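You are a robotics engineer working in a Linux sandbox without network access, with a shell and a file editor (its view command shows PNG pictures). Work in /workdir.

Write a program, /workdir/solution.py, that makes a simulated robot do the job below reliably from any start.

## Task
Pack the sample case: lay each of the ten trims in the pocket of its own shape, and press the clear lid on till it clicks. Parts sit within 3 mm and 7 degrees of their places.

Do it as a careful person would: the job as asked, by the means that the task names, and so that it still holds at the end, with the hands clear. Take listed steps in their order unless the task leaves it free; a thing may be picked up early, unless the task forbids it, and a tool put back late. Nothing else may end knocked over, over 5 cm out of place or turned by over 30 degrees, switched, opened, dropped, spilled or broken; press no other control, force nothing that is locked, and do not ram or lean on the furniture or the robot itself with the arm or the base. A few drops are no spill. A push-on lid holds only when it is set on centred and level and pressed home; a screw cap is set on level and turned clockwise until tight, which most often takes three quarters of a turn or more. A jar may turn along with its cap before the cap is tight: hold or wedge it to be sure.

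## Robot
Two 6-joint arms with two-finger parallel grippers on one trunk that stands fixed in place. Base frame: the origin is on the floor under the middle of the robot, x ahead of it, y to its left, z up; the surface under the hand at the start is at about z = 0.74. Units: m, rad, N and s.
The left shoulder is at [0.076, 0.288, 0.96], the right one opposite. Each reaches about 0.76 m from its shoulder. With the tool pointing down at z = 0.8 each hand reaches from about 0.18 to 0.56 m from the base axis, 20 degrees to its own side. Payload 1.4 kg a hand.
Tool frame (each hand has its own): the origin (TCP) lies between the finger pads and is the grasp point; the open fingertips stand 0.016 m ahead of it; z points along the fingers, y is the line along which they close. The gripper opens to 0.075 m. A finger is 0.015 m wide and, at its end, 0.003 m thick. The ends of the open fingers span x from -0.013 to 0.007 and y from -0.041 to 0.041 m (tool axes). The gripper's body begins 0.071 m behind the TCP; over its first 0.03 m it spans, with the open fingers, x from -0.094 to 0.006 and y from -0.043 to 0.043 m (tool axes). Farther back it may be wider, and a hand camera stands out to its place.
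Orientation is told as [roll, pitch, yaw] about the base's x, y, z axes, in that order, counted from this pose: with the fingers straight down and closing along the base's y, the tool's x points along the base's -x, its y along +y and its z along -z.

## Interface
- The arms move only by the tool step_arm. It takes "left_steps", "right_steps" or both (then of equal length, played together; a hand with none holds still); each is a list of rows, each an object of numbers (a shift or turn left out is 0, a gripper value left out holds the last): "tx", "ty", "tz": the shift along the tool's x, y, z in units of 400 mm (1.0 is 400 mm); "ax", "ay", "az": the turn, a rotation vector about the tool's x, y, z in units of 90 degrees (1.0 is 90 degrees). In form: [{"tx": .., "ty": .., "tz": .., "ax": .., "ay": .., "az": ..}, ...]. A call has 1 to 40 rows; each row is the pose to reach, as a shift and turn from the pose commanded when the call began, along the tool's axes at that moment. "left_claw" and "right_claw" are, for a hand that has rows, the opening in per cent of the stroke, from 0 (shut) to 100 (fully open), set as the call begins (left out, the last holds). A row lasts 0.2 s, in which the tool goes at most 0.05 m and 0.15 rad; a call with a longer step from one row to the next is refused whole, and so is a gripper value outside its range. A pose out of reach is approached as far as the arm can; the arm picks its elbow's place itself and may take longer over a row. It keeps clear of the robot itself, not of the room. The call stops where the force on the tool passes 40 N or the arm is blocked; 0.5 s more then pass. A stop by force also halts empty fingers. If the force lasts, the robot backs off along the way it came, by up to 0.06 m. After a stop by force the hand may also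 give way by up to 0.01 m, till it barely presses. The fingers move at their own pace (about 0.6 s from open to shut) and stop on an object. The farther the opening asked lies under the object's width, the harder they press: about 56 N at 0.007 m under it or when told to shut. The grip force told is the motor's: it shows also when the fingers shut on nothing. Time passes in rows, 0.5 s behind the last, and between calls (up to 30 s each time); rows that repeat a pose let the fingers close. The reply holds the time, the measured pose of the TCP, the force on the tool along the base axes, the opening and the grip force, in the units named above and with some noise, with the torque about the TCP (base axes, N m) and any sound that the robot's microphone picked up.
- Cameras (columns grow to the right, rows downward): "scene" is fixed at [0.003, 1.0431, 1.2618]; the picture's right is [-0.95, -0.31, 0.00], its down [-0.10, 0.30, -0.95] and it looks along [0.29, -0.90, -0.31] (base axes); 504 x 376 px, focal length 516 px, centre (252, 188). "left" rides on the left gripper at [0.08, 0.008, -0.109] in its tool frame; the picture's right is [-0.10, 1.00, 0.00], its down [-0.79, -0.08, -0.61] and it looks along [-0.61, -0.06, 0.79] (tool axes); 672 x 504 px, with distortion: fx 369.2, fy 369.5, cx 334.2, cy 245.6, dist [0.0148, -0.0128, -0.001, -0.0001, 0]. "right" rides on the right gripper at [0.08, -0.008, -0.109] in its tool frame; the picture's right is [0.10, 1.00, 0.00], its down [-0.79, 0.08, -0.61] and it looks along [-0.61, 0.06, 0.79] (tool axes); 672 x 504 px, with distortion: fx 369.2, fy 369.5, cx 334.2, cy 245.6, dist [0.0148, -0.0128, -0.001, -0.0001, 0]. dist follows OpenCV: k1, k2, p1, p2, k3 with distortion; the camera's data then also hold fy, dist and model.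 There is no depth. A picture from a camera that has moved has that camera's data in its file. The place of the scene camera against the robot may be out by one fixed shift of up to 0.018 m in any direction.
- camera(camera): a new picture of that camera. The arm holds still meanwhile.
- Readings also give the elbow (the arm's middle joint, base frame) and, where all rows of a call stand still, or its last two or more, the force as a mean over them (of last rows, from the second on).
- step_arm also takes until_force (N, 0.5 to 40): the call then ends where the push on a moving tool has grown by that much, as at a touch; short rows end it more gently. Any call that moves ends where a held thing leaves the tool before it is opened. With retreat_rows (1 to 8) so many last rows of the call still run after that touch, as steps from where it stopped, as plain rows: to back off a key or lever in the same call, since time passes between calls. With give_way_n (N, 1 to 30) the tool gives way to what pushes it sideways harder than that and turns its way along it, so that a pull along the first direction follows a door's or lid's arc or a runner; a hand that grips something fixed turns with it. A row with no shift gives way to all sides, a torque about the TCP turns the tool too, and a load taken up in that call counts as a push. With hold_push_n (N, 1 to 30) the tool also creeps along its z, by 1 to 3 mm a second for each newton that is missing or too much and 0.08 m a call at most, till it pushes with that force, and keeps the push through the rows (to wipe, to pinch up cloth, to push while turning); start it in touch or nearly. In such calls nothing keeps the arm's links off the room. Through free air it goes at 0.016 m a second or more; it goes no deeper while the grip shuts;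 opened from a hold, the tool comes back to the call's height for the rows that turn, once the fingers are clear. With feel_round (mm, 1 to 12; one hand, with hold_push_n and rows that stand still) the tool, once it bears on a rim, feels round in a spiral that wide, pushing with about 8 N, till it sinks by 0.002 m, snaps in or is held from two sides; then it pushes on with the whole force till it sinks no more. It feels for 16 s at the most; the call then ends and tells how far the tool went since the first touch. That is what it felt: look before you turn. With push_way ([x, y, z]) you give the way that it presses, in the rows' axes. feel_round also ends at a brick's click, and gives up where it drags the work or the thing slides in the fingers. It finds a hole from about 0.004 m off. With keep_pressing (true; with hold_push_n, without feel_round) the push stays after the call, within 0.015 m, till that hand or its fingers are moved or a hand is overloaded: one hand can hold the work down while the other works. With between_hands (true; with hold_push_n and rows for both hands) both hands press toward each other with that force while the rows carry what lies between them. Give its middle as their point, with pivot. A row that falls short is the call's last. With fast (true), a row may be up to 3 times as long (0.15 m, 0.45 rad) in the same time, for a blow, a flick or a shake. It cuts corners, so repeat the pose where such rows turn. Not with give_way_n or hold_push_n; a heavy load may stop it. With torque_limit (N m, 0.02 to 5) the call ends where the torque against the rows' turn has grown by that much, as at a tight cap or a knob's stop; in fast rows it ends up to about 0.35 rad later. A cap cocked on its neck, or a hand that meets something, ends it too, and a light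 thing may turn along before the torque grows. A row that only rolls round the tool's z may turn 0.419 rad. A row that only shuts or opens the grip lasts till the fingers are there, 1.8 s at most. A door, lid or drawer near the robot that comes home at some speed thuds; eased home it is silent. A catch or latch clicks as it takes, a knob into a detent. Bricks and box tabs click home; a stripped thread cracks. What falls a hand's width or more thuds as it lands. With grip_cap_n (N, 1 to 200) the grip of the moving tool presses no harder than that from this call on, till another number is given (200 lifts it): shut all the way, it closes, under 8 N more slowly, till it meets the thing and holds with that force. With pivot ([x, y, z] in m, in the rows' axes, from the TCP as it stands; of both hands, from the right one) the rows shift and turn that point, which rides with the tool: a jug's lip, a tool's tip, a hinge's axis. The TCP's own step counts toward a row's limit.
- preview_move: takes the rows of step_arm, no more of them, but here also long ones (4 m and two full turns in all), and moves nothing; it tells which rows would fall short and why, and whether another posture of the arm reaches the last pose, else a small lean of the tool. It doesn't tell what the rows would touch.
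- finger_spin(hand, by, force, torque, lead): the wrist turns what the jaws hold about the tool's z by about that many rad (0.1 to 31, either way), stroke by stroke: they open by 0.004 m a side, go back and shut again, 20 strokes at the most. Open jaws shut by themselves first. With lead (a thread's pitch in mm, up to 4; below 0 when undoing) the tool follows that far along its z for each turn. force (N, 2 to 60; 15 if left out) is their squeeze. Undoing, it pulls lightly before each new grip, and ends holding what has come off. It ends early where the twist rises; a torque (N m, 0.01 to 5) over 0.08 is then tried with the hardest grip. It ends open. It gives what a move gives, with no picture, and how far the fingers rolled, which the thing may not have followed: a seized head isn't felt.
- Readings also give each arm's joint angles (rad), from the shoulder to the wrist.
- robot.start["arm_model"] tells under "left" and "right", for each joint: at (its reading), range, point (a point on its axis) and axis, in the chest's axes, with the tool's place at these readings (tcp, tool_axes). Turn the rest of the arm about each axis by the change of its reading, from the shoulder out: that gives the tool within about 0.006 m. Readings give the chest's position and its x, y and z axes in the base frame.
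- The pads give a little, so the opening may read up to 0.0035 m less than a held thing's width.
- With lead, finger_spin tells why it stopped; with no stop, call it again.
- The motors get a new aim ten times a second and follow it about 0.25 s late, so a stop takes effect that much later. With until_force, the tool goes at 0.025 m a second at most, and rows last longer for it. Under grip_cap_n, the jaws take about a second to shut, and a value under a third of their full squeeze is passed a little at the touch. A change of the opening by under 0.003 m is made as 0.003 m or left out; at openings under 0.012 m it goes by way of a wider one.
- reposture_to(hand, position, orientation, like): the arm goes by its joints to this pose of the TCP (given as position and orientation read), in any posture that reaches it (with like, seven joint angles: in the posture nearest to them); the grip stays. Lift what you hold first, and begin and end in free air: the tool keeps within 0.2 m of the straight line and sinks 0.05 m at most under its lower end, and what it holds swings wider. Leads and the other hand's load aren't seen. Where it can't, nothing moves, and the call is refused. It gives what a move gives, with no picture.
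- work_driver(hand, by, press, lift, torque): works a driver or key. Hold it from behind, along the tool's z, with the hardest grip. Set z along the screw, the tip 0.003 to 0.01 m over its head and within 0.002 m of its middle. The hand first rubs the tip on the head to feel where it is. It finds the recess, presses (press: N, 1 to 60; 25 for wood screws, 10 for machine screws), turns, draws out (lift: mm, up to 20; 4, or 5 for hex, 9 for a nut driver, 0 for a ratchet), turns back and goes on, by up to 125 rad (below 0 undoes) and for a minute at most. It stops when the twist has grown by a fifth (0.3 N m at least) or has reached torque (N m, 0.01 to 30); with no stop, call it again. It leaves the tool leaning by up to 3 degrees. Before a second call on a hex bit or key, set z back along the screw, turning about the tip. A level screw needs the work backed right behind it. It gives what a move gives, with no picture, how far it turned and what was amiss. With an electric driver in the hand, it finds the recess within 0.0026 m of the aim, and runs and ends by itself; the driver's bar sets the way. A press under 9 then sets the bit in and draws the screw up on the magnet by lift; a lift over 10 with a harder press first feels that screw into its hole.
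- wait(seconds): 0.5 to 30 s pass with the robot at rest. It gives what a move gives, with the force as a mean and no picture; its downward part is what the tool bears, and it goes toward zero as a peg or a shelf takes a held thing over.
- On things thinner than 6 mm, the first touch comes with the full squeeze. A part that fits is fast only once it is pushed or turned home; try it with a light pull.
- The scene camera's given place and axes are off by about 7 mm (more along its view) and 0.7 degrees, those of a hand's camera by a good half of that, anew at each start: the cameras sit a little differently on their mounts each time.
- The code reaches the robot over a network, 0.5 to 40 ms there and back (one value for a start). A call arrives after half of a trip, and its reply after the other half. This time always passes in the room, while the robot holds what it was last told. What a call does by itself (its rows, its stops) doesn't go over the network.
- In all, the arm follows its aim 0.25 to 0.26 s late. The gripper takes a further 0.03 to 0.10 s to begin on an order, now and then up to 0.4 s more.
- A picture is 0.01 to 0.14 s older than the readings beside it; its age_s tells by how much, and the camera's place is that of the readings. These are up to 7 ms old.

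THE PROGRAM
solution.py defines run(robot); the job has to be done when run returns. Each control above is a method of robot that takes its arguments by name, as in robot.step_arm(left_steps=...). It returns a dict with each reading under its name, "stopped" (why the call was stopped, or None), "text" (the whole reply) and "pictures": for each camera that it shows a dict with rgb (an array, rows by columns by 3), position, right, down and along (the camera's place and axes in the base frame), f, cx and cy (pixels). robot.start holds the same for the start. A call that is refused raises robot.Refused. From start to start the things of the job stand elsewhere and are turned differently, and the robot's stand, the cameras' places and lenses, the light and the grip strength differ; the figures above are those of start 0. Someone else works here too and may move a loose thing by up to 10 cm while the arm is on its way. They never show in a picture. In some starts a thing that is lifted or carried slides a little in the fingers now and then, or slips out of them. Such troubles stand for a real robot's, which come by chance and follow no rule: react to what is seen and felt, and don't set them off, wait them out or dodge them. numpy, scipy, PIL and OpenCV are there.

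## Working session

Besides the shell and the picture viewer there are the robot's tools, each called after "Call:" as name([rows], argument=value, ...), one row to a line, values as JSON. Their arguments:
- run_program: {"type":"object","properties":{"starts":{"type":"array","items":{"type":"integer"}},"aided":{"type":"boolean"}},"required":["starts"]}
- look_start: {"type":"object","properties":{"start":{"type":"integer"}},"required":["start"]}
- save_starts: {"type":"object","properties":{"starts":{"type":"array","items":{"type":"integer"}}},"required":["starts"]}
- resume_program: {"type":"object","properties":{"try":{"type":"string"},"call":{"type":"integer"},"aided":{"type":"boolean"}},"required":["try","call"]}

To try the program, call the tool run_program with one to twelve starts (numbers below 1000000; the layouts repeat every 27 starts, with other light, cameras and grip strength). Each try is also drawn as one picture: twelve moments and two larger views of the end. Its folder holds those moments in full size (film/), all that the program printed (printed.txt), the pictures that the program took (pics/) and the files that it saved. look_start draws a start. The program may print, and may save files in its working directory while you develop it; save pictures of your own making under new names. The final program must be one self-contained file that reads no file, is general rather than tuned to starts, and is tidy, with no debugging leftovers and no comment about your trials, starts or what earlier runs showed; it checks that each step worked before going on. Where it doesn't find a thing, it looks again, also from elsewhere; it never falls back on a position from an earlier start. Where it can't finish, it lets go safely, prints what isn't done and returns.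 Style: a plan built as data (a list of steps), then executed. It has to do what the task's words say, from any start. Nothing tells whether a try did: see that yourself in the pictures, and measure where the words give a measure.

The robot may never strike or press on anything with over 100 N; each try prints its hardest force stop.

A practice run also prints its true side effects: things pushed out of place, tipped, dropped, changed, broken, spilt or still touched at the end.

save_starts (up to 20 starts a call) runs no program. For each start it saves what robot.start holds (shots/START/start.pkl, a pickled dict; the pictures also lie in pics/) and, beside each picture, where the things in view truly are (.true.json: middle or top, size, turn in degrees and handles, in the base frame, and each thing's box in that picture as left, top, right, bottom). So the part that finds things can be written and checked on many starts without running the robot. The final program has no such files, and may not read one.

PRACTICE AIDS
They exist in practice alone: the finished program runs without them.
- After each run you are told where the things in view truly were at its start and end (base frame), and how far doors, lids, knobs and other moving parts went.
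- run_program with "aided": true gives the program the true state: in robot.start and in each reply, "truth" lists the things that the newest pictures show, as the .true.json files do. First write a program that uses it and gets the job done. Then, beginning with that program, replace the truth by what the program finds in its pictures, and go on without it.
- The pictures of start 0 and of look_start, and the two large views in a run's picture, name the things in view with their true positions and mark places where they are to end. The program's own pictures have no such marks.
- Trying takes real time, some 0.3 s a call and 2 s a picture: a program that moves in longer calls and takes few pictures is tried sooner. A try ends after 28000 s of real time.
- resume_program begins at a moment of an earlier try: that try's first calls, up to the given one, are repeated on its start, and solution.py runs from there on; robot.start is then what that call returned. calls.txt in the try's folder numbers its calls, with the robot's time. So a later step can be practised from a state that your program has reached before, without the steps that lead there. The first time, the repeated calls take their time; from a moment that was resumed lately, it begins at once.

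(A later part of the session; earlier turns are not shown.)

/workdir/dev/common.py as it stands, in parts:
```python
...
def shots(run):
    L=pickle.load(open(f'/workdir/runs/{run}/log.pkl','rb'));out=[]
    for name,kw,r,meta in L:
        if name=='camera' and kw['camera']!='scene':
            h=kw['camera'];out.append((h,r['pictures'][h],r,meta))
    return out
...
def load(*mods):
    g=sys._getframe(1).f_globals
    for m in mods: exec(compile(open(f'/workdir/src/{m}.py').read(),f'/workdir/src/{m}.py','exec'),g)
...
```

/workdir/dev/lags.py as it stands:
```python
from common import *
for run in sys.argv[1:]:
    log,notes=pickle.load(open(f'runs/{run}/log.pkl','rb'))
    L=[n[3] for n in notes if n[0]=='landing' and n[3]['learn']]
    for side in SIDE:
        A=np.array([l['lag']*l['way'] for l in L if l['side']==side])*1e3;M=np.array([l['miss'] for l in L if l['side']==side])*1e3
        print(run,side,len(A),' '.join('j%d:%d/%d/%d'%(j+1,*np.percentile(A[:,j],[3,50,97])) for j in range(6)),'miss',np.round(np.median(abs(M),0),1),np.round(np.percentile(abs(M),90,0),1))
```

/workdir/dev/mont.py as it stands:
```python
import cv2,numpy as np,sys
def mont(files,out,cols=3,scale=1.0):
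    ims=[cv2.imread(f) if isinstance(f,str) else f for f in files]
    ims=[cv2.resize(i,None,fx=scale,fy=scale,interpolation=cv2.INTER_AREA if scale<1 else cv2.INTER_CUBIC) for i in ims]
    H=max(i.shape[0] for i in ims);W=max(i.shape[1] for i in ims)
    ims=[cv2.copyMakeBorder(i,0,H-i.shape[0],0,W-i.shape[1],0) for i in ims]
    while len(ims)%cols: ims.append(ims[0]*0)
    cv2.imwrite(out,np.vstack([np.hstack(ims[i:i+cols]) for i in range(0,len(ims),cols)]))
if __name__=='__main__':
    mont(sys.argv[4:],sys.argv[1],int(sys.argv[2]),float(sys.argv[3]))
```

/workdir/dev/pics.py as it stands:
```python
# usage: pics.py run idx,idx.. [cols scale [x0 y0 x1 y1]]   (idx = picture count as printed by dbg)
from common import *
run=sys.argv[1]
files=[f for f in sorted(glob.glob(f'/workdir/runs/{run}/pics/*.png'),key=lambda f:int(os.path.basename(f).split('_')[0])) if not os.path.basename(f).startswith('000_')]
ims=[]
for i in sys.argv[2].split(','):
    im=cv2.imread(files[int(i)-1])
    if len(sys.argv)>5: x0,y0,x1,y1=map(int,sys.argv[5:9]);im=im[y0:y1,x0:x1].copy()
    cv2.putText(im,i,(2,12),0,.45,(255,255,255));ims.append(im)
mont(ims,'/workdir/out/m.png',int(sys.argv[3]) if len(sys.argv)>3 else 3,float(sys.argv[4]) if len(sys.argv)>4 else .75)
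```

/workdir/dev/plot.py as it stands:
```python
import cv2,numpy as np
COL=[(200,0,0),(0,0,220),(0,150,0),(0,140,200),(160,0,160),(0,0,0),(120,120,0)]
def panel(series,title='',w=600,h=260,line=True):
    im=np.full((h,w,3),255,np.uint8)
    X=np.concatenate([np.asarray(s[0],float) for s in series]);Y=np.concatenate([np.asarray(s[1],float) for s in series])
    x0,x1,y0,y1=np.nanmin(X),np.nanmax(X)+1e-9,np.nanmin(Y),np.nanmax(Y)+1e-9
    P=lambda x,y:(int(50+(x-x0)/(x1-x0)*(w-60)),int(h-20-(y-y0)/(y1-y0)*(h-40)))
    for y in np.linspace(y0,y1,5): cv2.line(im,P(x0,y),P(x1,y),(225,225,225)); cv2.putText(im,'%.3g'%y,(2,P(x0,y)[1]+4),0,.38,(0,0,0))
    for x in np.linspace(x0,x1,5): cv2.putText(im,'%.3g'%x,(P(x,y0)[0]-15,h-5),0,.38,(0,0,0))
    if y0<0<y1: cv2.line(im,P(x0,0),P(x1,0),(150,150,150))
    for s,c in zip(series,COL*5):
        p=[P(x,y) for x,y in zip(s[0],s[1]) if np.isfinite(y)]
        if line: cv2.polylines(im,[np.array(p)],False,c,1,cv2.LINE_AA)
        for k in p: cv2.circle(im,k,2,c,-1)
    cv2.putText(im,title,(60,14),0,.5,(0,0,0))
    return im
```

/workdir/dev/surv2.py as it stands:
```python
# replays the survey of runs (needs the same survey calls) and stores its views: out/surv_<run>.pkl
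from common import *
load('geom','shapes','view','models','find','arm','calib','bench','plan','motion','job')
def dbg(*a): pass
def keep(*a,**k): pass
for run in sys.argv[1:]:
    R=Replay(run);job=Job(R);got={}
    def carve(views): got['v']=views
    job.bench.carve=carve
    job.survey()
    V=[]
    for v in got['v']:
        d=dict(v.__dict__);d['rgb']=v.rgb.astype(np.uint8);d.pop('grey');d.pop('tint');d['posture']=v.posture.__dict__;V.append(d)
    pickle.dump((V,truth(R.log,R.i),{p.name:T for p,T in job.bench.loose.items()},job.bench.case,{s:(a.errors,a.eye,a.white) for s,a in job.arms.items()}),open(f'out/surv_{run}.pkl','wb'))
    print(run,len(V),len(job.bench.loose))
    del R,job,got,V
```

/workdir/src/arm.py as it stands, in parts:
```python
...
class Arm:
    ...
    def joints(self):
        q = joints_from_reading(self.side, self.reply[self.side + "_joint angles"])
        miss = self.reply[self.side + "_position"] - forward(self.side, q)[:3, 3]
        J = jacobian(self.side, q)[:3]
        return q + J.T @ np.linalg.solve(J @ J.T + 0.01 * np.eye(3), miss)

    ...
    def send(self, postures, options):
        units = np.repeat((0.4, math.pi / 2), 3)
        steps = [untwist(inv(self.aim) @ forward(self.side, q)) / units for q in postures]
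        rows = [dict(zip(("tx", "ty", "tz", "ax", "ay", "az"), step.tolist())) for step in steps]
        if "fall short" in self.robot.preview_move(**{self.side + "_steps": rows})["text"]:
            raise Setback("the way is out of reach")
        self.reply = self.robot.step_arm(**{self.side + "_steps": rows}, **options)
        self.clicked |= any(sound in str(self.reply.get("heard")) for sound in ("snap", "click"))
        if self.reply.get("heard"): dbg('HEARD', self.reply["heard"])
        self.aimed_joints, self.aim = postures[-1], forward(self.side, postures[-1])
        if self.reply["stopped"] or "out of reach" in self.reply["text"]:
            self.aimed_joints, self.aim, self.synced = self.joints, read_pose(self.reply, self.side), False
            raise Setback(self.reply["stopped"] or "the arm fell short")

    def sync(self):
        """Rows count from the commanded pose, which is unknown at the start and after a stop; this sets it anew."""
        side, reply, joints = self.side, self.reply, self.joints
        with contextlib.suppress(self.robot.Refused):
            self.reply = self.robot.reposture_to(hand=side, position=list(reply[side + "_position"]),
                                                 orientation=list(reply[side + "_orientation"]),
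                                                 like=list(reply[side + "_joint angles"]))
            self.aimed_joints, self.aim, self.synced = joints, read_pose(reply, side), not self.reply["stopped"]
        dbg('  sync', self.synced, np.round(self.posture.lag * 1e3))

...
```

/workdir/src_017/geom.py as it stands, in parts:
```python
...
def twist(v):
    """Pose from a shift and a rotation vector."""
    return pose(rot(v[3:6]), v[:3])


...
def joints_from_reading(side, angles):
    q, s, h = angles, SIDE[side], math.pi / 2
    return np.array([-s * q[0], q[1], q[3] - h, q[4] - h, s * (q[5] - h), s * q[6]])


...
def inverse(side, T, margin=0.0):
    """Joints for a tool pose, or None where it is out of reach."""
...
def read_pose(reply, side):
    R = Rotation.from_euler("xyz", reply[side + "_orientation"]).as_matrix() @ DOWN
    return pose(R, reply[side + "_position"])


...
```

```bash
cd /workdir && grep -h "sync" runs/018_start*/dbg.txt | cut -c1-100; awk '/MOVE strap slider/{f=1} /MOVE wedge/{f=0} f{print}' runs/018_start11/dbg.txt | grep -v "FAILED\|  case" | cut -c1-125 | head -70
```

```text
5s c3 p0   sync True [-1 0 0 0 0 2]
35s c30 p8   sync True [2 2 11 -5 -1 -2]
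5s c3 p0   sync True [0 0 0 0 0 0]
36s c30 p8   sync True [1 3 -6 0 0 0]
212s c141 p34   sync True [0 0 -1 2 1 0]
860s c561 p123   sync True [0 -1 0 -1 0 0]
5s c3 p0   sync True [0 -1 1 -2 0 0]
34s c30 p8   sync True [-1 2 -5 0 0 -3]
5s c3 p0   sync True [-1 0 0 0 0 0]
35s c30 p8   sync True [-1 2 -6 1 0 -1]
603s c398 p93 MOVE strap slider left 46 drag 2.4983
622s c405 p94   refit strap slider 1 1 1 [3.4 0.4 -0.4 -0.4 1.3 5.5]
626s c407 p94   landed [-6.1 1.6 -4.7] dq [1 -10 26 7 -5 -8] lag [-19 33 -46 0 19 47]
630s c409 p94   landed [-2.4 0.8 -4] dq [1 1 9 0 -5 -1] lag [-21 30 -46 1 23 47]
630s c410 p95   refit strap slider 0.99 0.84 0.91 [-3 1.2 -0.5 1.2 -2.7 -6.8]
634s c412 p95   landed [-0.7 -1.2 -0.3] dq [-3 -3 11 -11 2 4] lag [-17 33 -52 12 18 42]
644s c417 p96 found strap slider 0.9362 [0.6627 0.212 0.7397] 70 0.0005
644s c417 p96   dragged [-0.0444 0.144 0.0007] [-0.0521 0.1407 0]
644s c417 p96 MOVE strap slider left 35 0 firm direct 2.0681
651s c420 p97   refit strap slider 0.99 0.91 1 [-0.2 -1.8 0.5 -3.9 0.6 -1.3]
655s c422 p97   landed [1.6 -0.8 0.9] dq [-3 12 -28 20 8 -2] lag [-16 17 10 -15 10 45]
655s c423 p98   refit strap slider 0.85 0.26 1 [-1.7 -0.1 -0.4 -0.7 0.6 -0.5]
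659s c425 p98   landed [2.8 0.4 4.7] dq [2 -4 -8 1 -4 3] lag [-19 22 6 -12 15 42]
664s c427 p98   landed [3.4 -0.4 4.8] dq [-1 -5 -4 -6 5 -1] lag [-16 26 6 -5 8 45]
668s c429 p98   landed [3 1 4.7] dq [2 -6 -3 -3 2 3] lag [-19 29 7 -5 9 42]
672s c431 p98   landed [2.8 -0.5 4.7] dq [0 -3 -10 3 -2 1] lag [-18 28 16 -9 12 42]
672s c431 p98 SETBACK the hand does not get down to the strap slider
674s c433 p98 MOVE strap slider left 32 drag 0.6724
682s c436 p99   refit strap slider 0.99 0.99 1 [16.1 -6.3 0.7 3.9 0.9 -265.8]
682s c436 p99 SETBACK the strap slider has moved
684s c438 p99 MOVE strap slider left 51 0 firm relay 5.3447
691s c441 p100   refit strap slider 0.93 0.93 0.95 [3.3 1.5 0.1 -3.8 1.4 11.1]
695s c443 p100   landed [-1.1 1 -3.5] dq [3 11 -16 21 -6 -2] lag [-21 14 18 -27 17 45]
695s c444 p101   refit strap slider 0.86 0.24 1 [-3.1 -1.4 -0.2 5.9 2.3 -8.1]
700s c446 p101   landed [-3.2 0 -4.5] dq [-1 4 0 12 3 -4] lag [-19 12 15 -34 13 49]
704s c448 p101   landed [1.6 -0.1 1.3] dq [0 2 -7 2 -2 -1] lag [-20 12 23 -30 17 48]
708s c450 p101   landed [3.6 -0.3 4.3] dq [0 -2 -7 -5 0 -1] lag [-19 14 26 -23 17 49]
712s c452 p101   landed [0.2 0.9 0.1] dq [1 -1 4 -6 0 -1] lag [-21 15 19 -20 17 50]
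714s c454 p101   gripped 0.0316 0.033 51.6
720s c459 p102   held 0.63 0.3 0.84 [-0.4 0.2 -0.2 -33 16.1 0]
720s c459 p102   held again False 0.57 0.84 [-0.1 0.9 0.8 107.2 21.4 4.9]
725s c461 p102   landed [6.7 0.1 2.1] dq [8 6 -5 -28 -18 -4] lag [-28 9 -30 6 33 52]
729s c463 p102   landed [4.5 -1.5 2.6] dq [0 2 0 -24 -4 0] lag [-27 9 -31 17 31 50]
731s c468 p103   refit strap slider 0.82 0.82 1 [2.3 -5.2 -0.1 -0.9 -1.2 43]
731s c468 p103 MOVE strap slider left 20 90 firm direct 0.7814
736s c471 p104   refit strap slider 0.96 0.96 1 [-2.8 0.2 0.6 -0.3 4 4.2]
741s c473 p104   landed [-0.8 3.5 -1.4] dq [0 0 4 -1 19 3] lag [-21 14 13 -16 0 45]
741s c474 p105   refit strap slider 0.95 0.66 1 [-1.8 1.8 0.3 -0.4 3.2 -0.6]
744s c476 p105   landed [-0.9 2.1 -0.4] dq [1 -2 6 -1 8 0] lag [-22 16 8 -15 0 46]
746s c478 p105   gripped 0.0223 0.024 52.5
751s c483 p106   held 0.9 0.33 0.77 [1 -0.1 -0.4 -0.4 4.4 -2.6]
755s c485 p106   landed [-8.8 2.7 -4.9] dq [-8 -30 77 -39 3 9] lag [-14 44 -63 22 9 37]
755s c486 p107   held 0.88 0.26 0.76 [1.3 -0.1 -0.2 0.8 1.7 0.7]
759s c488 p107   landed [-5.8 7 4.2] dq [3 -35 50 0 2 10] lag [-18 69 -52 -1 7 29]
759s c489 p108   held 0.87 0.37 0.76 [1.1 -0.1 -0.3 0.9 -1.1 0]
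759s c489 p108   over seat [5.7 5.6 5 11.8 -7.6 14.3] tips 5.2 slack -6.3194
764s c491 p108   landed [-9.5 6.7 -8.5] dq [-4 -19 69 -23 4 8] lag [-12 53 -71 22 5 31]
764s c492 p109   held 0.84 0.26 0.76 [1.1 -0.1 -0.3 1.9 -0.9 -0.5]
768s c494 p109   landed [-4.8 11.4 4.4] dq [8 -35 48 13 6 1] lag [-22 79 -60 -4 2 34]
768s c495 p110   held 0.92 0.35 0.77 [1.1 -0.1 -0.3 1.6 -0.7 -1]
768s c495 p110   over seat [10.9 4.2 5.1 12 -16.1 13.9] tips 5.2 slack -9.6
772s c497 p110   landed [-7.5 8.9 -8.4] dq [4 -4 40 4 -2 0] lag [-17 48 -52 5 9 35]
772s c498 p111   held 0.9 0.4 0.76 [1.1 -0.1 -0.3 1.1 0 0.7]
777s c500 p111   landed [-5.3 7.4 4.5] dq [5 -26 31 18 -2 1] lag [-20 72 -53 -11 10 33]
777s c501 p112   held 0.9 0.31 0.76 [1.1 -0.1 -0.3 0.4 0.9 1.9]
777s c501 p112   over seat [6.3 5.2 4.9 16.7 -8.4 9.7] tips 5.2 slack -6.3969
781s c503 p112   landed [-7.7 5.7 -8.9] dq [-2 -6 46 -11 0 0] lag [-14 52 -68 17 8 35]
781s c504 p113   held 0.88 0.27 0.76 [1.1 -0.1 -0.3 1.3 1.2 1.6]
786s c506 p113   landed [-5.8 8.8 4.4] dq [6 -29 36 19 -3 -1] lag [-21 78 -68 -7 11 36]
786s c507 p114   held 0.94 0.47 0.76 [1 -0.1 -0.4 1.7 0.8 1.6]
786s c507 p114   over seat [8.2 5.1 4.9 18.3 -10.6 7.7] tips 5.2 slack -7.8313
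790s c509 p114   landed [-5 4.5 -8.6] dq [1 1 31 -8 -3 -5] lag [-15 48 -63 20 11 39]
790s c510 p115   held 0.9 0.24 0.76 [1.1 -0.1 -0.3 1.3 1.7 2.3]
794s c512 p115   landed [-4.2 5.4 4.5] dq [4 -22 23 16 -2 5] lag [-18 70 -65 0 12 32]
794s c513 p116   held 0.88 0.37 0.76 [1.3 -0.1 -0.2 1.7 1.4 1.3]
794s c513 p116   over seat [4.2 4.1 5 13.7 -4.8 8] tips 5 slack -4.2
794s c513 p116 SETBACK the strap slider does not go into its seat
803s c518 p117   held 0.83 0.28 0.76 [1.3 -0.1 -0.1 0.3 -10.9 -4.1]
807s c520 p117   landed [1.6 4.3 -7.9] dq [9 23 -4 -11 6 -7] lag [-25 18 -18 17 -35 45]
811s c522 p117   landed [0.4 0.8 1.3] dq [3 -3 0 5 -1 -1] lag [-25 25 -18 11 -33 45]
```

```bash
cd /workdir && cat > dev/desync.py <<'EOF'
from common import *
import re
run,side=sys.argv[1:3]
log,notes=pickle.load(open(f'runs/{run}/log.pkl','rb'))
aim=read_pose(log[0][2],side);last=log[0][2];out=[]
for i,(n,kw,r) in enumerate(log):
    if n=='reposture_to' and kw['hand']==side: aim=read_pose(last,side);print(i,'sync')
    if n=='step_arm' and side+'_steps' in kw:
        row=kw[side+'_steps'][-1];aim=aim@twist(np.array([row[k] for k in('tx','ty','tz','ax','ay','az')])*np.repeat((.4,math.pi/2),3))
        q=joints_from_reading(side,r[side+'_joint angles']);qa=inverse(side,aim,-1)
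        lag=(qa-q)*1e3 if qa is not None else np.zeros(6)
        t=r['text'].split('\n')[0][:90]
        if int(sys.argv[3])<=i<=int(sys.argv[4]):print(i,len(kw[side+'_steps']),np.round(lag),np.round(q,2),t)
        if r['stopped']: aim=read_pose(r,side)
    if side+'_position' in r: last=r
EOF
python dev/desync.py 018_start11 left 55 410 | tail -42 | cut -c1-170
```

```text
117 1 [ -6.  25.  16. -22. -10.  12.] [-0.83  1.01 -0.45 -0.56 -0.01 -0.71] time: 179.5
119 5 [ -2. -20. -36.  27.   1.  -3.] [-0.83  0.95 -0.5  -0.44 -0.01 -0.71] time: 181.0
122 33 [  2. -23.  26.  13. -14.  19.] [ 0.8  -0.08 -0.03 -0.31  0.01 -0.02] time: 188.5
216 26 [-16.  13. -26.  -4.  -6.   8.] [-0.02  0.84 -0.36 -0.47  0.01 -1.19] time: 312.1
219 17 [-23.  12.  15.  -9. -35.  38.] [-0.02  0.95 -0.3  -0.65  0.03 -1.21] time: 316.1
221 19 [-19.  13.  12.  -8. -36.  41.] [-0.03  0.94 -0.3  -0.65  0.02 -1.2 ] time: 320.4
223 19 [-22.  14.  16. -10. -35.  38.] [-0.03  0.94 -0.3  -0.65  0.01 -1.19] time: 324.8
226 19 [-23.   4.  27. -16. -36.  42.] [-0.03  0.98 -0.3  -0.68  0.01 -1.18] time: 329.1
228 20 [-25.  14.   8.  -5. -32.  41.] [-0.03  0.96 -0.27 -0.7   0.01 -1.18] time: 333.7
230 1 [-25.  14.   8.  -6. -32.  41.] [-0.03  0.96 -0.27 -0.7   0.01 -1.18] time: 334.6
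232 4 [ -9. -43. -16.  19.  -3.   8.] [-0.02  0.94 -0.3  -0.62  0.01 -1.19] time: 335.9
234 17 [-12. -15. -47.  16.  -9.  39.] [-0.65  0.65  0.05 -0.66  0.01 -0.92] time: 339.9
237 17 [-18.  21. -30.  11. -27.  37.] [-0.66  0.71  0.09 -0.79 -0.01 -0.88] time: 343.9
240 18 [-21.  44. -26. -15. -27.  39.] [-0.66  0.72  0.08 -0.79 -0.01 -0.87] time: 348.1
243 19 [-20.  19. -25.   6. -25.  39.] [-0.66  0.72  0.07 -0.77 -0.01 -0.87] time: 352.6
246 18 [-20.  40. -27. -18. -24.  38.] [-0.66  0.73  0.07 -0.79 -0.01 -0.87] time: 356.8
249 18 [-19.  21. -28.  11. -23.  39.] [-0.66  0.72  0.06 -0.78 -0.01 -0.87] time: 361.0
252 17 [-22.  41. -36. -20. -22.  38.] [-0.66  0.73  0.07 -0.79 -0.01 -0.87] time: 365.1
255 18 [-20.  25. -33.  14. -24.  37.] [-0.66  0.72  0.05 -0.77 -0.01 -0.87] time: 369.3
258 17 [-20.  36. -30.  -8. -28.  41.] [-0.66  0.74  0.06 -0.79 -0.   -0.87] time: 373.3
261 18 [-18.  30. -39.  19. -27.  39.] [-0.66  0.71  0.06 -0.78 -0.01 -0.87] time: 377.6
264 17 [-21.  23. -27.   5. -24.  40.] [-0.66  0.75  0.05 -0.81 -0.01 -0.87] time: 381.6
267 1 [-22.  23. -27.   4. -27.  42.] [-0.66  0.75  0.05 -0.81 -0.01 -0.88] time: 383.0
269 4 [-14. -19. -63.  47.   0.  12.] [-0.64  0.66  0.09 -0.73 -0.01 -0.89] time: 384.4
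272 29 [ -1. -35.  -7.  37. -17.  37.] [ 0.8  -0.06  0.01 -0.34  0.02 -0.04] time: 406.6
304 32 [-20.   5. -11.  -8.  -1.  -0.] [-0.01  0.71 -0.41 -0.38  0.01 -1.54] time: 458.1
306 14 [-17.  28. -59.  20.  -2.   6.] [-0.25  0.91 -0.48 -0.42  0.01 -1.98] time: 461.4
309 19 [-21.  22. -16.   9. -29.  40.] [-0.27  1.01 -0.44 -0.58  0.01 -1.97] time: 465.8
312 18 [-21.  19. -10.   3. -30.  39.] [-0.27  1.04 -0.43 -0.62  0.01 -1.97] time: 470.0
314 1 [-21.  19. -12.   5. -31.  39.] [-0.27  1.04 -0.43 -0.62  0.01 -1.97] time: 471.4
316 4 [ -9. -43. -21.  19.  -2.   7.] [-0.26  1.01 -0.43 -0.56  0.01 -1.98] time: 472.8
318 32 [-14. -30. -50.  38. -10.  34.] [-0.44  0.94 -0.42 -0.48  0.01  0.45] time: 479.7
321 18 [-18.  26. -29.  10. -32.  39.] [-0.46  0.96 -0.4  -0.56  0.01  0.49] time: 483.9
324 18 [-17.  38. -41.  16. -31.  39.] [-0.46  0.98 -0.39 -0.6  -0.    0.49] time: 488.2
327 1 [-19.  40. -41.  13. -35.  40.] [-0.46  0.98 -0.39 -0.6   0.    0.49] time: 489.6
329 4 [ -9. -27. -57.  35.  -1.  11.] [-0.44  0.92 -0.38 -0.51  0.01  0.48] time: 490.9
332 26 [  4. -35.  30.  14. -26.   2.] [ 0.79 -0.06 -0.03 -0.31  0.03 -0.  ] time: 496.9
402 40 [-10.  40. -57.  11.  -9.  46.] [-0.27  1.1  -0.56 -1.36 -0.04  1.76] time: 621.0
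404 1 [-10.  40. -57.  11.  -9.  44.] [-0.27  1.1  -0.56 -1.36 -0.04  1.76] time: 621.8
407 18 [-21.  35. -48.   1.  18.  47.] [-0.28  1.26 -0.56 -1.49 -0.05  1.8 ] time: 626.0
409 18 [-22.  30. -48.   2.  22.  46.] [-0.28  1.27 -0.58 -1.5  -0.05  1.81] time: 630.1
561 sync
```

```bash
cd /workdir && awk '/MOVE lid/{f=1} f{print}' runs/018_start7/dbg.txt | cut -c1-125 | head -40; echo; grep -B7 -A3 "SETBACK the strap \(buckle\|hook\)" runs/018_start7/dbg.txt | grep -v FAILED | cut -c1-125
```

```text
1134s c615 p143 MOVE lid left 46 drag 1.9428
1146s c620 p144   refit lid 0.89 0.89 0.67 [2 5.6 0.1 -2.7 0 -3.7]
1150s c622 p144   landed [2.3 0.1 5.5] dq [0 -4 -11 9 6 1] lag [-7 30 -9 -28 10 11]
1154s c624 p144   landed [2 -0.6 5.6] dq [0 -8 3 -8 1 3] lag [-7 37 -13 -18 10 9]
1158s c626 p144   landed [2.1 -2.2 5.6] dq [-1 -4 -4 -8 -3 -2] lag [-6 37 -8 -15 13 12]
1158s c626 p144 SETBACK the hand does not get over the lid
1158s c626 p144 FAILED press the lid on the hand does not get over the lid
1160s c628 p144 MOVE lid left 46 drag 1.8057
1172s c633 p145   refit lid 0.92 0.92 0.7 [-0.7 -1.2 -0.9 0.9 -3.8 -3.5]
1176s c635 p145   landed [3.7 -1.6 6] dq [-1 4 -21 3 4 -1] lag [-7 27 7 -24 8 12]
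1180s c637 p145   landed [2.2 -0.1 5.9] dq [2 -9 5 -11 -4 -1] lag [-9 37 -2 -13 13 13]
1184s c639 p145   landed [2 -0.6 6] dq [-1 -12 16 -24 5 1] lag [-7 44 -15 6 7 11]
1184s c639 p145 SETBACK the hand does not get over the lid
1184s c639 p145 FAILED press the lid on the hand does not get over the lid
1186s c641 p145 MOVE lid left 46 drag 1.9527
1196s c646 p146   refit lid 0.94 0.94 0.68 [0.9 -5.1 -0.3 -1.3 -1.8 6.4]
1200s c648 p146   landed [2.5 -0.6 6.4] dq [2 -7 -1 -6 -5 6] lag [-9 40 -5 -10 16 6]
1204s c650 p146   landed [2.7 -1.2 6.6] dq [-1 -10 6 -13 3 -1] lag [-8 48 -11 2 12 8]
1209s c652 p146   landed [6.3 1.4 6.1] dq [3 10 -30 -4 3 -2] lag [-12 33 22 0 10 9]
1209s c652 p146 SETBACK the hand does not get over the lid
1209s c652 p146 FAILED press the lid on the hand does not get over the lid
1210s c654 p146 FAILED press the lid on the lid cannot be reached
1213s c656 p146 FAILED press the lid on the lid cannot be reached

346s c244 p54   case 0.96 802 [0 -1.3 -0.1 -1.6 -4.7 2.2]
346s c244 p54   seated wedge cord lock 1 0.97 1 [-1 -1.2 -0.9 9.8 -1.8 -26.6] True
346s c244 p54 MOVE strap buckle left 20 0 firm relay 2.8642
363s c251 p55   refit strap buckle 0.95 0.37 1 [-0.9 0.4 -0.1 -2.3 -1.1 0.4]
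367s c253 p55   landed [0.3 0.1 2.4] dq [0 -6 3 0 0 -2] lag [-9 29 14 -18 17 16]
367s c254 p56   refit strap buckle 0.09 0 0.97 [-20.3 7.9 0.1 -2.8 10.5 -3078.8]
367s c254 p56 found strap buckle 0.8249 [0.5224 0.165 0.7406] 72 0.0058
367s c254 p56 SETBACK the strap buckle is not where it was
369s c256 p56 MOVE strap buckle left 0 90 firm direct 0.3012
374s c259 p57   refit strap buckle 0.98 0.98 1 [1 -0.2 -0.4 1.4 2.5 0.8]
--
403s c284 p62   seated strap buckle 1 0.9 1 [1.1 -1.5 -0.7 25.1 -12.1 11.6] True
403s c284 p62 MOVE strap hook right 20 0 firm relay 3.1811
420s c289 p63   refit strap hook 0.96 0.96 1 [-0.1 1.5 -0.1 -0.4 0.1 1.1]
424s c291 p63   landed [0.2 1.5 1.2] dq [2 3 -12 10 1 -2] lag [6 27 18 -19 -15 -13]
424s c292 p64   refit strap hook 0.92 0.92 0.9 [-1.1 0.5 0.1 4.4 1.2 -6.2]
429s c294 p64   landed [-1.1 1.2 -1] dq [2 -3 11 -9 -2 -3] lag [4 31 6 -8 -13 -10]
430s c296 p64   gripped 0.0067 0.0118 57.7
430s c298 p64 SETBACK the strap hook was not gripped
434s c303 p65 found strap hook 0.8957 [0.5462 -0.0967 0.7399] 84 0.0003
434s c303 p65 MOVE strap hook right -12 90 firm direct 1.235
```

```bash
cd /workdir && python dev/pics.py 018_start7 144,145,64,65 2 0.8 && cat src/models.py | sed -n 1,225p
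```

```text
# -------------------------------------------------------------------- models

TABLE = 0.74
INSERT_TOP, POCKET_DEPTH, PRINT_DEPTH, POCKET_GAP = 0.021, 0.005, 0.0045, 1.7
INSERT, CASE_BASE = slot(0, 0, 249.7, 123.7, 0.5), slot(0, 0, 270, 144, 2)
FULL_OPEN, TIP_AHEAD = 0.075, 0.0155

# Cross-sections of a finger in mm: z, least x, greatest x, thickness.
FINGER = np.array([(15.5, -5, 6, 2.6), (1.4, -17.3, 6.1, 5.2), (-13, -31, 6.3, 7.9), (-62, -75, 6.5, 28.3)])
# The line that bounds a finger as its camera sees it: x, thickness, z.
FINGER_LINE = np.array([(6.44, 27.61, -60.43), (6.26, 7.89, -13.02), (6.01, 2.59, 15.84), (5.31, 0, 15.33),
                        (-5.09, 0, 15.23), (-17.3, 0, 1.44), (-31.06, 0.94, -13.51), (-55.7, 2.58, -41.33)])


def grid(centre, half, cell):
    """Points of a level grid round a centre, indexed [row, column] = [y, x]."""
    xs, ys = (np.arange(-round(h / cell), round(h / cell) + 1) * cell for h in np.broadcast_to(half, 2))
    return np.stack(np.broadcast_arrays(xs, ys[:, None], 0.0), -1) + centre


def box(low, high):
    return np.array(list(itertools.product(*zip(low, high)))) / 1000


def finger_section(row, width, sign):
    z, x0, x1, thick = row
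    return box((x0, 0, z), (x1, thick, z))[::2] * (1, sign, 1) + (0, sign * width / 2, 0)


def finger_edges(width):
    points, way = spaced(FINGER_LINE, 1.0, closed=False)
    edges = np.c_[points / 1000 + (0, width / 2, 0), way]
    return np.r_[edges, edges * (1, -1, 1, -1, 1, -1)]


def hide_hand(view, eye, width):
    """Marks the pixels that the hand covers; `eye` is the camera in the tool's frame."""
    for sign in (-1, 1):
        for a, b in zip(FINGER, FINGER[1:]):
            corners = np.r_[finger_section(a, width, sign), finger_section(b, width, sign)]
            view.fill_hull(view.clear, apply(inv(eye), corners), 0, 2)
    view.fill_hull(view.clear, apply(inv(eye), box((-94, -95, -100), (8, 95, -61))), 0, 2)


class Stencil:
    """A flat shape as a raster, for asking which points lie in it."""
    PER_MM = 5

    def __init__(self, outlines, holes=()):
        self.half = np.abs(np.vstack(outlines)).max(0) + 10
        self.image = np.zeros(np.ceil(2 * self.half[::-1] * self.PER_MM).astype(int), np.uint8)
        for polygons, value in ((outlines, 1), (holes, 0)):
            for polygon in polygons:
                cv2.fillPoly(self.image, [np.round((polygon + self.half) * self.PER_MM * 16).astype(np.int32)],
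                             value, shift=4)
        self.inward = (cv2.distanceTransform(self.image, cv2.DIST_L2, 5)
                       - cv2.distanceTransform(1 - self.image, cv2.DIST_L2, 5)) / self.PER_MM

    def depth(self, P):
        """How far, in mm, points given in m lie inside the shape."""
        uv = np.clip((P[..., :2] * 1000 + self.half) * self.PER_MM, 0, np.array(self.image.shape[::-1]) - 1)
        return sample(self.inward, uv, cv2.INTER_NEAREST)


def grown(outline, gap):
    points = (outline[:, None] + arc(0, 0, gap, 0, 345, 24)).reshape(-1, 2)
    return cv2.convexHull(points.astype(np.float32))[:, 0].astype(float)


def toward(eye, P, z):
    """Where the lines from the points to the eye cross the height z."""
    return P + (eye - P) * ((z - P[:, 2]) / (eye[2] - P[:, 2]))[:, None]


class CaseModel:
    """The case, with its origin in the middle of the insert's top."""

    def __init__(self):
        rims = [grown(shape.outline, POCKET_GAP) + shape.pocket for shape in TRIM_SHAPES]
        holes = [hole + shape.pocket for shape in TRIM_SHAPES for hole in shape.holes]
        self.blocks = [(CASE_BASE, -INSERT_TOP, -0.010), (INSERT, -0.010, 0.0)]
        self.pockets = Stencil(rims)
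        self.bright = Stencil([INSERT], rims)
        self.spots = Stencil(holes)
        self.top = np.vstack([level_edges(INSERT, 0, 2.0, flip=True)] + [level_edges(rim, 0, 1.5) for rim in rims])
        self.prints = np.vstack([level_edges(hole, -PRINT_DEPTH, 1.5, flip=True) for hole in holes])

    def edges(self, seen):
        open_to_view = self.pockets.depth(toward(inv(seen)[:3, 3], self.prints[:, :3], 0)) > 1.2
        return np.r_[self.top, self.prints[open_to_view]]

    def brightness(self, P):
        return (self.bright.depth(P) > 0) | (self.spots.depth(P) > 0)


CASE = CaseModel()


def box_surface(low, high, step):
    axes = [np.linspace(a, b, 2 + int((b - a) / step)) for a, b in zip(low, high)]
    points = np.array(list(itertools.product(*axes)))
    return points[np.any((points == low) | (points == high), 1)] / 1000


def finger_surface():
    levels = (15.5, 12, 8, 4, 0, -5, -11, -18, -26, -36, -48, -62)
    sections = [[np.interp(-z, -FINGER[:, 0], column) for column in FINGER.T] for z in levels]
    return np.array([(x, y, z) for z, x0, x1, thick in sections for y in (0, thick)
                     for x in np.linspace(x0, x1, 2 + int((x1 - x0) / (4 + 0.1 * (16 - z))))]) / 1000


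FINGER_SURFACE = finger_surface()
TIPS = box((-5, -2.6, 15.5), (6, 2.6, 15.5))
HAND_SURFACE = np.vstack([box_surface((-94, -52, -100), (7, 52, -71), 18),       # body
                          box_surface((-80, -35, -200), (-8, 35, -100), 30),     # wrist
                          box_surface((0, -20, -130), (72, 20, -108), 20),       # bracket
                          box_surface((77, -20, -130), (99, 20, -108), 12)])     # camera


def hand_surface(width):
    finger = FINGER_SURFACE + (0, width / 2, 0)
    return np.r_[finger, finger * (1, -1, 1), HAND_SURFACE]


@dataclass
class Grip:
    middle: np.ndarray      # of the closing line, level with the fingertips, in the part's frame
    turn: float
    width: float
    cost: float
    firm: bool              # whether it keeps the part square in the fingers

    @property
    def opening(self):
        return min(FULL_OPEN, self.width + (0.016 if self.firm else 0.022))

    @property
    def release(self):
        return min(FULL_OPEN, self.width + 0.007)


class Part:
    """A trim or the lid, with its origin in its underside. Blocks are (outline, foot, top), the gripped one last."""

    def __init__(self, shape, blocks, depth, tips):
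        self.shape, self.name, self.blocks = shape, shape.name, blocks
        self.height = shape.height / 1000
        self.stencil = Stencil([shape.outline], shape.holes)
        points = grid((0, 0, self.height), np.abs(shape.outline).max(0) / 1000, 0.001).reshape(-1, 3)
        self.face = points[self.stencil.depth(points) > 0.9]
        rim = spaced(grown(blocks[0][0], 0.05), 4.0)[0] / 1000
        self.rim = np.c_[rim, np.zeros(len(rim))]
        self.centre = self.rim.mean(0)
        self.body = np.vstack([self.rim * scale for scale in (1, 0.85, 0.7, 0.5, 0.3, 0.1)])
        self.radius = np.linalg.norm(rim, axis=1).max()
        self.seats = [flat(*np.divide(shape.pocket, 1000), -depth, math.radians(turn)) for turn in shape.turns]
        self.grips = [self.grip(turn, point, tips, 0.15 * rank, True) for rank, (turn, point) in enumerate(shape.grips)]

    def grip(self, degrees, point, tips, cost, firm):
        turn = math.radians(degrees)
        line = (spaced(self.shape.outline, 0.5)[0] - point) @ rz(turn)[:2, :2]
        reach = line[np.abs(line[:, 1]) < 6, 0] / 1000
        middle = np.r_[np.divide(point, 1000), tips] + rz(turn)[:, 0] * (reach.max() + reach.min()) / 2
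        return Grip(middle, turn, np.ptp(reach), cost, firm)


def block_corners(block):
    outline, foot, top = block
    return np.vstack([np.c_[outline / 1000, np.full(len(outline), z)] for z in (foot, top)])


class Trim(Part):
    ROUNDING = 0.001

    def __init__(self, shape):
        super().__init__(shape, [(grown(shape.outline, 0.05), 0.0, shape.height / 1000)], POCKET_DEPTH,
                         max(0.0053, shape.height / 1000 - 0.0065))
        self.walls = np.vstack([level_edges(shape.outline, 0, 1.0)]
                               + [level_edges(hole, 0, 1.0, flip=True) for hole in shape.holes])
        self.grips += [self.grip(turn, point, POCKET_DEPTH + 0.002, 1.0, True)
                       for turn, point in shape.grips[::len(shape.grips) // 4 or 1] if shape.height < 13]
        self.grips += [self.grip(turn, 1000 * self.centre[:2], 0.004, 1.0, False) for turn in range(0, 180, 15)
                       if min(abs(turn - firm) for firm, _ in shape.grips) > 7]

    def edges(self, seen, feet=True):
        """The top edges of the walls, and the feet of those that face the camera and are not hidden."""
        eye, r, foot, way = inv(seen)[:3, 3], self.ROUNDING, self.walls[:, :3], self.walls[:, 3:]
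        out = np.cross(way, UP)
        sight = eye - foot - UP * self.height / 2
        angle = np.arctan2((sight * out).sum(1), sight[:, 2])[:, None]
        facing = angle[:, 0] > 0
        rim = foot + out * r * (np.cos(angle) - 1) + UP * (np.where(angle > 0, r, self.height - r) - r * np.sin(angle))
        crest = foot - 0.15 * r * out + UP * (self.height - 0.3 * r)
        hidden = np.max([self.stencil.depth(toward(eye, foot, self.height * part)) + 1.5 * part
                         for part in (0.25, 0.5, 0.75, 1.0)], 0) >= 0
        return np.r_[np.c_[rim, way][~facing | (~hidden & feet)], np.c_[crest, way][angle[:, 0] > 0.2]]


class Lid(Part):
    """The clear lid, known by the outlines of its top plate and of its dark, rounded handle."""
    PLATE, TOP, ROUNDING = slot(0, 0, 258, 132, 0.5), 0.024, 0.003

    def __init__(self, shape):
        super().__init__(shape, [(self.PLATE, 0.0, self.TOP), (shape.outline, self.TOP, shape.height / 1000)],
                         0.009, 0.030)
        self.plate = level_edges(self.PLATE, self.TOP - 0.0005, 3.0)
        self.core = box((-32, -5, 27), (32, 5, 45))
        self.grips += [self.grip(90 + turn, (x, 0), 0.030, 1.0 + abs(turn) / 15, False)
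                       for turn in (0, -12, 12) for x in (-20, 20)]

    def edges(self, seen, feet=True):
        eye = inv(seen)[:3, 3]
        rays = self.core - eye
        order = cv2.convexHull((rays[:, :2] / -rays[:, 2:]).astype(np.float32), returnPoints=False)[:, 0]
        parts = [self.plate]
        for a, b in zip(self.core[order], np.roll(self.core[order], -1, 0)):
            points, along = spaced([a, b], 0.0015, closed=False)
            out = np.cross(a - eye, b - a)
            parts.append(np.c_[points + self.ROUNDING * out / np.linalg.norm(out), along])
        return np.vstack(parts)


TRIMS = [Trim(shape) for shape in TRIM_SHAPES]
LID = Lid(HANDLE_SHAPE)
```

View /workdir/out/m.png

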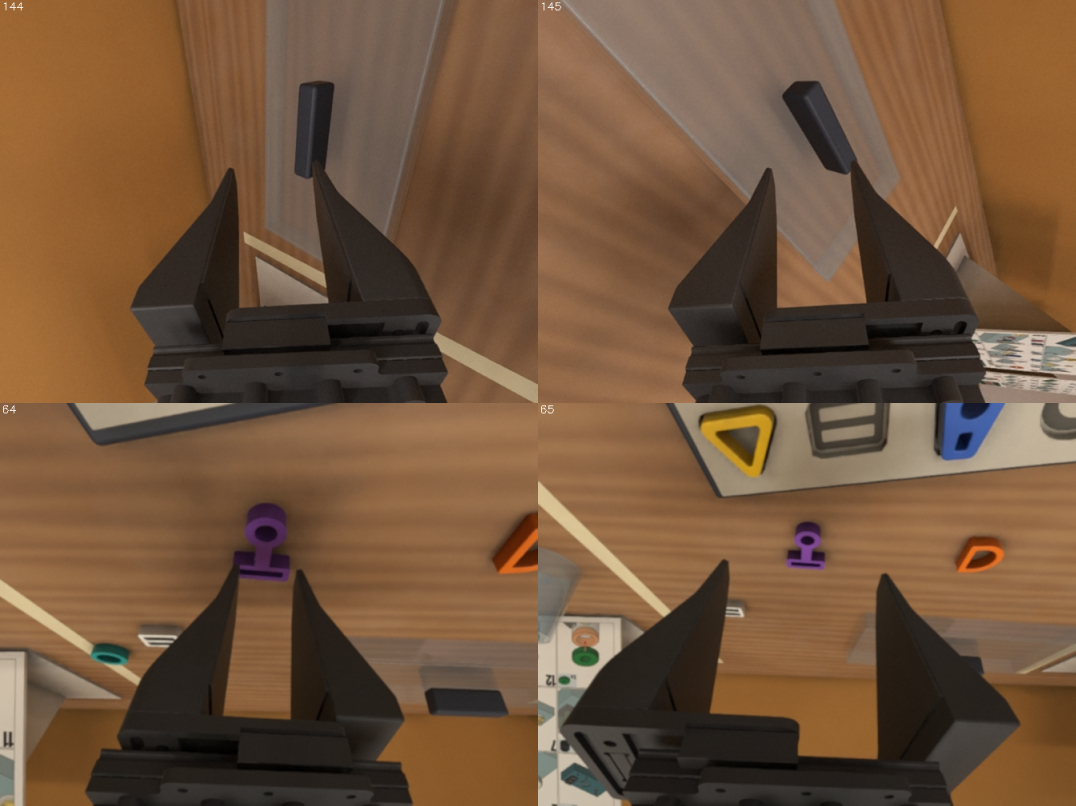

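```bash
cd /workdir
awk '/MOVE lid/{f=1} f{print}' runs/018_start8/dbg.txt | cut -c1-125 | head -64
```

```text
670s c463 p105 MOVE lid left 0 90 firm direct 0.0002
684s c468 p106   refit lid 0.99 0.99 0.66 [0.3 -1.8 -0.1 -3.9 -3.9 0.2]
688s c470 p106   landed [0.6 -0.2 0.2] dq [2 -4 6 -7 -4 -4] lag [-8 32 1 -5 -8 17]
688s c471 p107   refit lid 0.96 0.96 0.61 [0 0.5 0 0.4 -3.3 -0.5]
692s c473 p107   landed [0.4 0.3 0.9] dq [2 2 -8 9 -1 1] lag [-10 29 10 -15 -7 15]
693s c475 p107   gripped 0.0155 0.016 56.1
697s c480 p108   held 0.99 0.63 0.39 [-0.1 0.1 0.8 2.3 4.7 -1.4]
697s c480 p108   case 0.95 228 [-0.5 1.6 0 0 -0.7 -0.2]
701s c482 p108   landed [-2.2 -1 -4.3] dq [-3 17 -7 3 -4 7] lag [-4 11 12 -13 -6 7]
701s c483 p109   held 0.97 0.57 0.39 [-0.1 0.1 0.8 2.7 5.1 -1.7]
701s c483 p109   case 0.96 241 [0.3 -0.4 0.3 0.2 -1.8 -1.1]
705s c485 p109   landed [0.3 0.7 7.9] dq [2 -16 -10 28 0 -4] lag [-7 30 21 -41 -6 13]
705s c486 p110   held 0.99 0.6 0.39 [-0.1 0.2 0.8 4.7 2.8 -1.1]
705s c486 p110   case 0.86 219 [0.2 0.3 -0.2 0.8 -2.1 0.9]
705s c486 p110   over seat [0.8 -2.2 9 1.8 -2.4 -1.3] tips 30.1 slack -29.4688
709s c488 p110   landed [0.6 -0.6 -0.4] dq [1 3 -3 0 -1 -4] lag [-6 11 14 -13 -6 12]
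709s c489 p111   held 0.98 0.61 0.39 [-0.1 0.2 0.8 5.2 3.3 -0.9]
709s c489 p111   case 0.96 242 [-0.3 0 0.2 0.5 -2.1 -0.3]
713s c491 p111   landed [-0.3 1.3 8.2] dq [1 -20 -4 25 3 -1] lag [-6 33 17 -37 -9 11]
713s c492 p112   held 0.99 0.62 0.39 [0 0.3 0.7 7 1.4 -0.8]
713s c492 p112   case 0.85 210 [0.1 0 0 0.9 -1.9 -0.5]
713s c492 p112   over seat [1.6 -1.9 9.2 -2.6 -3.3 0.2] tips 30.1 slack -29.8865
717s c494 p112   landed [0.6 0.5 0.6] dq [3 -4 3 -2 -1 -2] lag [-8 17 10 -10 -5 12]
717s c495 p113   held 0.97 0.58 0.39 [-0.1 0.3 0.7 7.7 1.9 0]
717s c495 p113   case 0.95 236 [-0.2 0.2 0.3 0.2 -2 1.2]
721s c497 p113   landed [-0.6 1.6 7.8] dq [1 -20 -3 25 3 -1] lag [-8 35 14 -36 -8 12]
721s c498 p114   held 1 0.64 0.39 [0 0.3 0.7 9.4 0.5 -0.2]
721s c498 p114   case 0.82 208 [0.1 0 0 1.3 -1.8 -0.4]
721s c498 p114   over seat [1.8 -1.6 9.2 -0.4 -2.2 0.3] tips 30.1 slack -30.0459
725s c500 p114   landed [0.7 -0.4 0.4] dq [0 -1 -1 -2 4 1] lag [-7 16 12 -10 -9 10]
725s c501 p115   held 0.95 0.55 0.39 [0 0.4 0.7 9.7 0.5 -0.4]
725s c501 p115   case 0.95 244 [-0.2 0 0.3 0 -1.7 0.1]
729s c503 p115   landed [-0.2 0.9 7.9] dq [2 -15 -11 32 -2 -4] lag [-9 30 23 -42 -5 15]
729s c504 p116   held 0.98 0.58 0.39 [0 0.3 0.7 8.8 -0.2 -0.2]
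729s c504 p116   case 0.81 204 [0.4 -0.2 -0.2 0.7 -1.4 -0.1]
729s c504 p116   over seat [1.3 -1.6 9 2.6 -2 -1.2] tips 30.1 slack -29.8865
733s c506 p116   landed [-0.7 -0.2 -0.4] dq [-2 0 1 -1 0 -3] lag [-5 15 10 -10 -8 14]
733s c507 p117   held 0.99 0.59 0.39 [0 0.3 0.7 9.2 0.2 -0.2]
733s c507 p117   case 0.96 245 [-0.2 0.1 0.1 -0.2 -2.2 -0.4]
737s c509 p117   landed [-1.5 -0.5 8.3] dq [-3 -17 -10 30 3 3] lag [-3 32 21 -40 -10 9]
737s c510 p118   held 0.99 0.59 0.39 [0 0.4 0.8 9.4 0.3 -0.2]
737s c510 p118   case 0.93 233 [0.2 -0.4 -0.1 1.2 -0.7 -0.4]
737s c510 p118   over seat [0.1 -1 9.2 -0.8 -0.9 0.4] tips 30.1 slack -29.8003
737s c510 p118 SETBACK the lid does not go into its seat
742s c513 p119   held 0.99 0.67 0.39 [0 0.4 0.9 11.2 3.7 -1.1]
746s c515 p119   landed [-2.4 -0.2 -1.9] dq [-1 -5 17 -10 -5 2] lag [-6 22 -6 -1 -2 10]
750s c517 p119   landed [1.1 -0.5 2.5] dq [1 2 -15 14 0 -4] lag [-7 19 11 -16 -3 14]
752s c522 p120   refit lid 0.98 0.98 0.63 [2.2 -1.7 -0.9 3.9 -0.9 5.2]
752s c522 p120 FAILED press the lid on the lid does not go into its seat
753s c524 p120 MOVE lid left 0 90 firm direct 0.0002
761s c529 p121   refit lid 0.94 0.94 0.65 [-3.5 2 -0.5 -2.1 1.3 -2.7]
765s c531 p121   landed [1.9 0.4 4.4] dq [1 -8 -4 4 5 -3] lag [-8 26 11 -12 -11 14]
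765s c532 p122   refit lid 0.96 0.96 0.62 [-0.4 0.3 0.1 -0.6 -0.8 -1.2]
769s c534 p122   landed [0.7 1.1 1.5] dq [1 -5 2 1 4 4] lag [-9 30 8 -13 -14 10]
773s c536 p122   landed [0.2 -0.3 0.7] dq [1 1 -5 4 -3 -2] lag [-9 26 13 -16 -9 14]
774s c538 p122   gripped 0.0155 0.016 56.4
785s c545 p123   held 0.99 0.55 0.39 [1.7 -0.2 0.5 -5 2.1 -2.6]
785s c545 p123   case 0.96 226 [-0.4 0.2 -0.1 -0.4 -0.5 1.5]
789s c547 p123   landed [-0.6 0.7 -2.1] dq [1 8 -2 3 -2 1] lag [-9 16 11 -14 -7 11]
789s c548 p124   held 0.95 0.53 0.39 [1.6 -0.2 0.5 -4.7 2.6 -3.1]
789s c548 p124   case 0.94 235 [0.1 0.1 0.3 0.4 -1.6 -0.7]
793s c550 p124   landed [-2 -0.3 1] dq [-2 -2 -1 8 -5 0] lag [-7 19 12 -22 -2 11]
793s c551 p125   held 0.95 0.55 0.39 [1.7 -0.2 0.5 -4.5 2.5 -3.1]
793s c551 p125   case 0.82 198 [0.1 0.2 0.1 0.4 -1.6 -0.4]
```

```bash
cd /workdir && awk '/MOVE lid/{f=1} f{print}' runs/018_start0/dbg.txt | grep -v FAILED | cut -c1-125 | head -32; echo; grep -B7 -A3 "SETBACK the half" runs/018_start8/dbg.txt | grep -v FAILED | cut -c1-125; python dev/pics.py 018_start0 90,91 2 0.8
```

```text
1148s c754 p140 MOVE lid right 10 90 firm direct 0.5475
1165s c761 p141   refit lid 0.62 0.62 0.64 [-15.2 -20.1 -0.6 -0.7 1.8 -30.4]
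1165s c761 p141 SETBACK the lid has moved
1165s c761 p141 MOVE lid right 20 90 firm direct 0.6421
1167s c764 p142   refit lid 0.78 0.78 0.64 [-18.3 -0.2 -0.4 -0.9 -0.7 -4.4]
1167s c764 p142 SETBACK the lid has moved
1167s c764 p142 MOVE lid right 10 90 firm direct 0.4973
1169s c767 p143   refit lid 0.94 0.94 0.67 [-5.1 -0.3 0.1 0.5 -2.7 1.4]
1174s c769 p143   landed [-1.7 3.5 -7.9] dq [1 9 13 -19 22 7] lag [8 30 5 -9 -7 -14]
1178s c771 p143   landed [-0.7 2.9 -0.9] dq [0 -4 11 -12 15 -2] lag [8 36 -4 0 -11 -11]
1178s c772 p144   refit lid 0.91 0.91 0.62 [-0.2 0.3 -0.1 1.9 1.8 0.9]
1182s c774 p144   landed [-0.5 2.3 0.4] dq [1 5 -11 6 7 -4] lag [7 29 13 -12 -10 -7]
1183s c776 p144   gripped 0.0157 0.016 56.6
1188s c781 p145   held 0.95 0.6 0.42 [0.2 0.2 0.7 6.4 -0.4 -0.4]
1188s c781 p145   case 1 201 [-0.6 -0.5 -0.5 -0.7 1.3 -0.6]
1192s c783 p145   landed [-3.3 0.1 -7.5] dq [-1 21 -3 1 19 2] lag [9 14 12 -16 -15 -11]
1192s c784 p146   held 0.93 0.72 0.42 [0.2 0.2 0.7 5.1 1.6 -0.5]
1192s c784 p146   case 0.96 202 [-0.7 -0.2 -0.6 -0.9 1.6 2.5]
1196s c786 p146   landed [-1.8 0.7 7.3] dq [3 -17 -5 20 0 -8] lag [6 34 17 -36 -8 -3]
1196s c787 p147   held 0.86 0.57 0.43 [0.3 0.2 0.5 3.4 1 -0.2]
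1196s c787 p147   case 0.98 208 [0 -0.2 -1.1 -2 1.8 0.5]
1196s c787 p147   over seat [0.5 1.7 8.6 -3.4 -1.9 -4.5] tips 29.8 slack -31.4372
1200s c789 p147   landed [-1.9 -0.4 -3] dq [0 2 10 -9 7 0] lag [9 15 2 -7 -15 -11]
1200s c790 p148   held 0.86 0.44 0.43 [0.3 0.2 0.6 4.9 -0.6 -0.4]
1200s c790 p148   case 1 204 [0.4 0.1 -0.4 -1 2.3 -1.3]
1204s c792 p148   landed [-0.6 0.6 1.2] dq [3 -1 -3 5 -4 -2] lag [6 18 10 -17 -7 -9]
1204s c793 p149   held 0.83 0.46 0.42 [0.4 0.1 0.4 2.7 1.3 -2.5]
1204s c793 p149   case 0.85 179 [-0.4 -0.1 -0.5 -1.2 2.6 0.8]
1204s c793 p149   over seat [0.1 0.4 2 -5.7 5.4 -2.1] tips 30 slack -30.5972
1205s c795 p149   press 0.012 0.9 -0.3 6.5 False
1206s c797 p149   press 0.024 1.3 -2.2 12.9 False
1207s c799 p149   press 0.036 -0.2 -4.5 18.4 False

179s c109 p29   landed [1.9 -0.1 3.8] dq [2 -13 12 -12 2 3] lag [-8 33 1 -5 12 10]
183s c111 p29   landed [-0.8 -0.4 0.9] dq [-1 -2 -2 6 2 1] lag [-6 32 5 -12 10 9]
186s c116 p30   refit half-round ring 0.92 0.66 1 [2.9 1.4 -0.2 -0.2 0.3 3]
186s c116 p30 MOVE half-round ring right 0 90 firm direct 0.0002
200s c121 p31   refit half-round ring 0.99 0.99 1 [-5.5 -1 0 0.1 0.3 6.9]
204s c123 p31   landed [-2.4 0.1 -3.9] dq [2 2 15 -14 1 -3] lag [7 22 5 -5 13 -13]
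204s c124 p32   refit half-round ring 0.13 0.08 1 [0.2 -3.8 0 0.3 -0.2 -33.2]
204s c124 p32 SETBACK the half-round ring is not where it was
210s c129 p33 found half-round ring 0.9151 [0.3631 -0.1277 0.7399] -155 0.0004
210s c129 p33 MOVE half-round ring right 0 90 firm direct 0.0002
```

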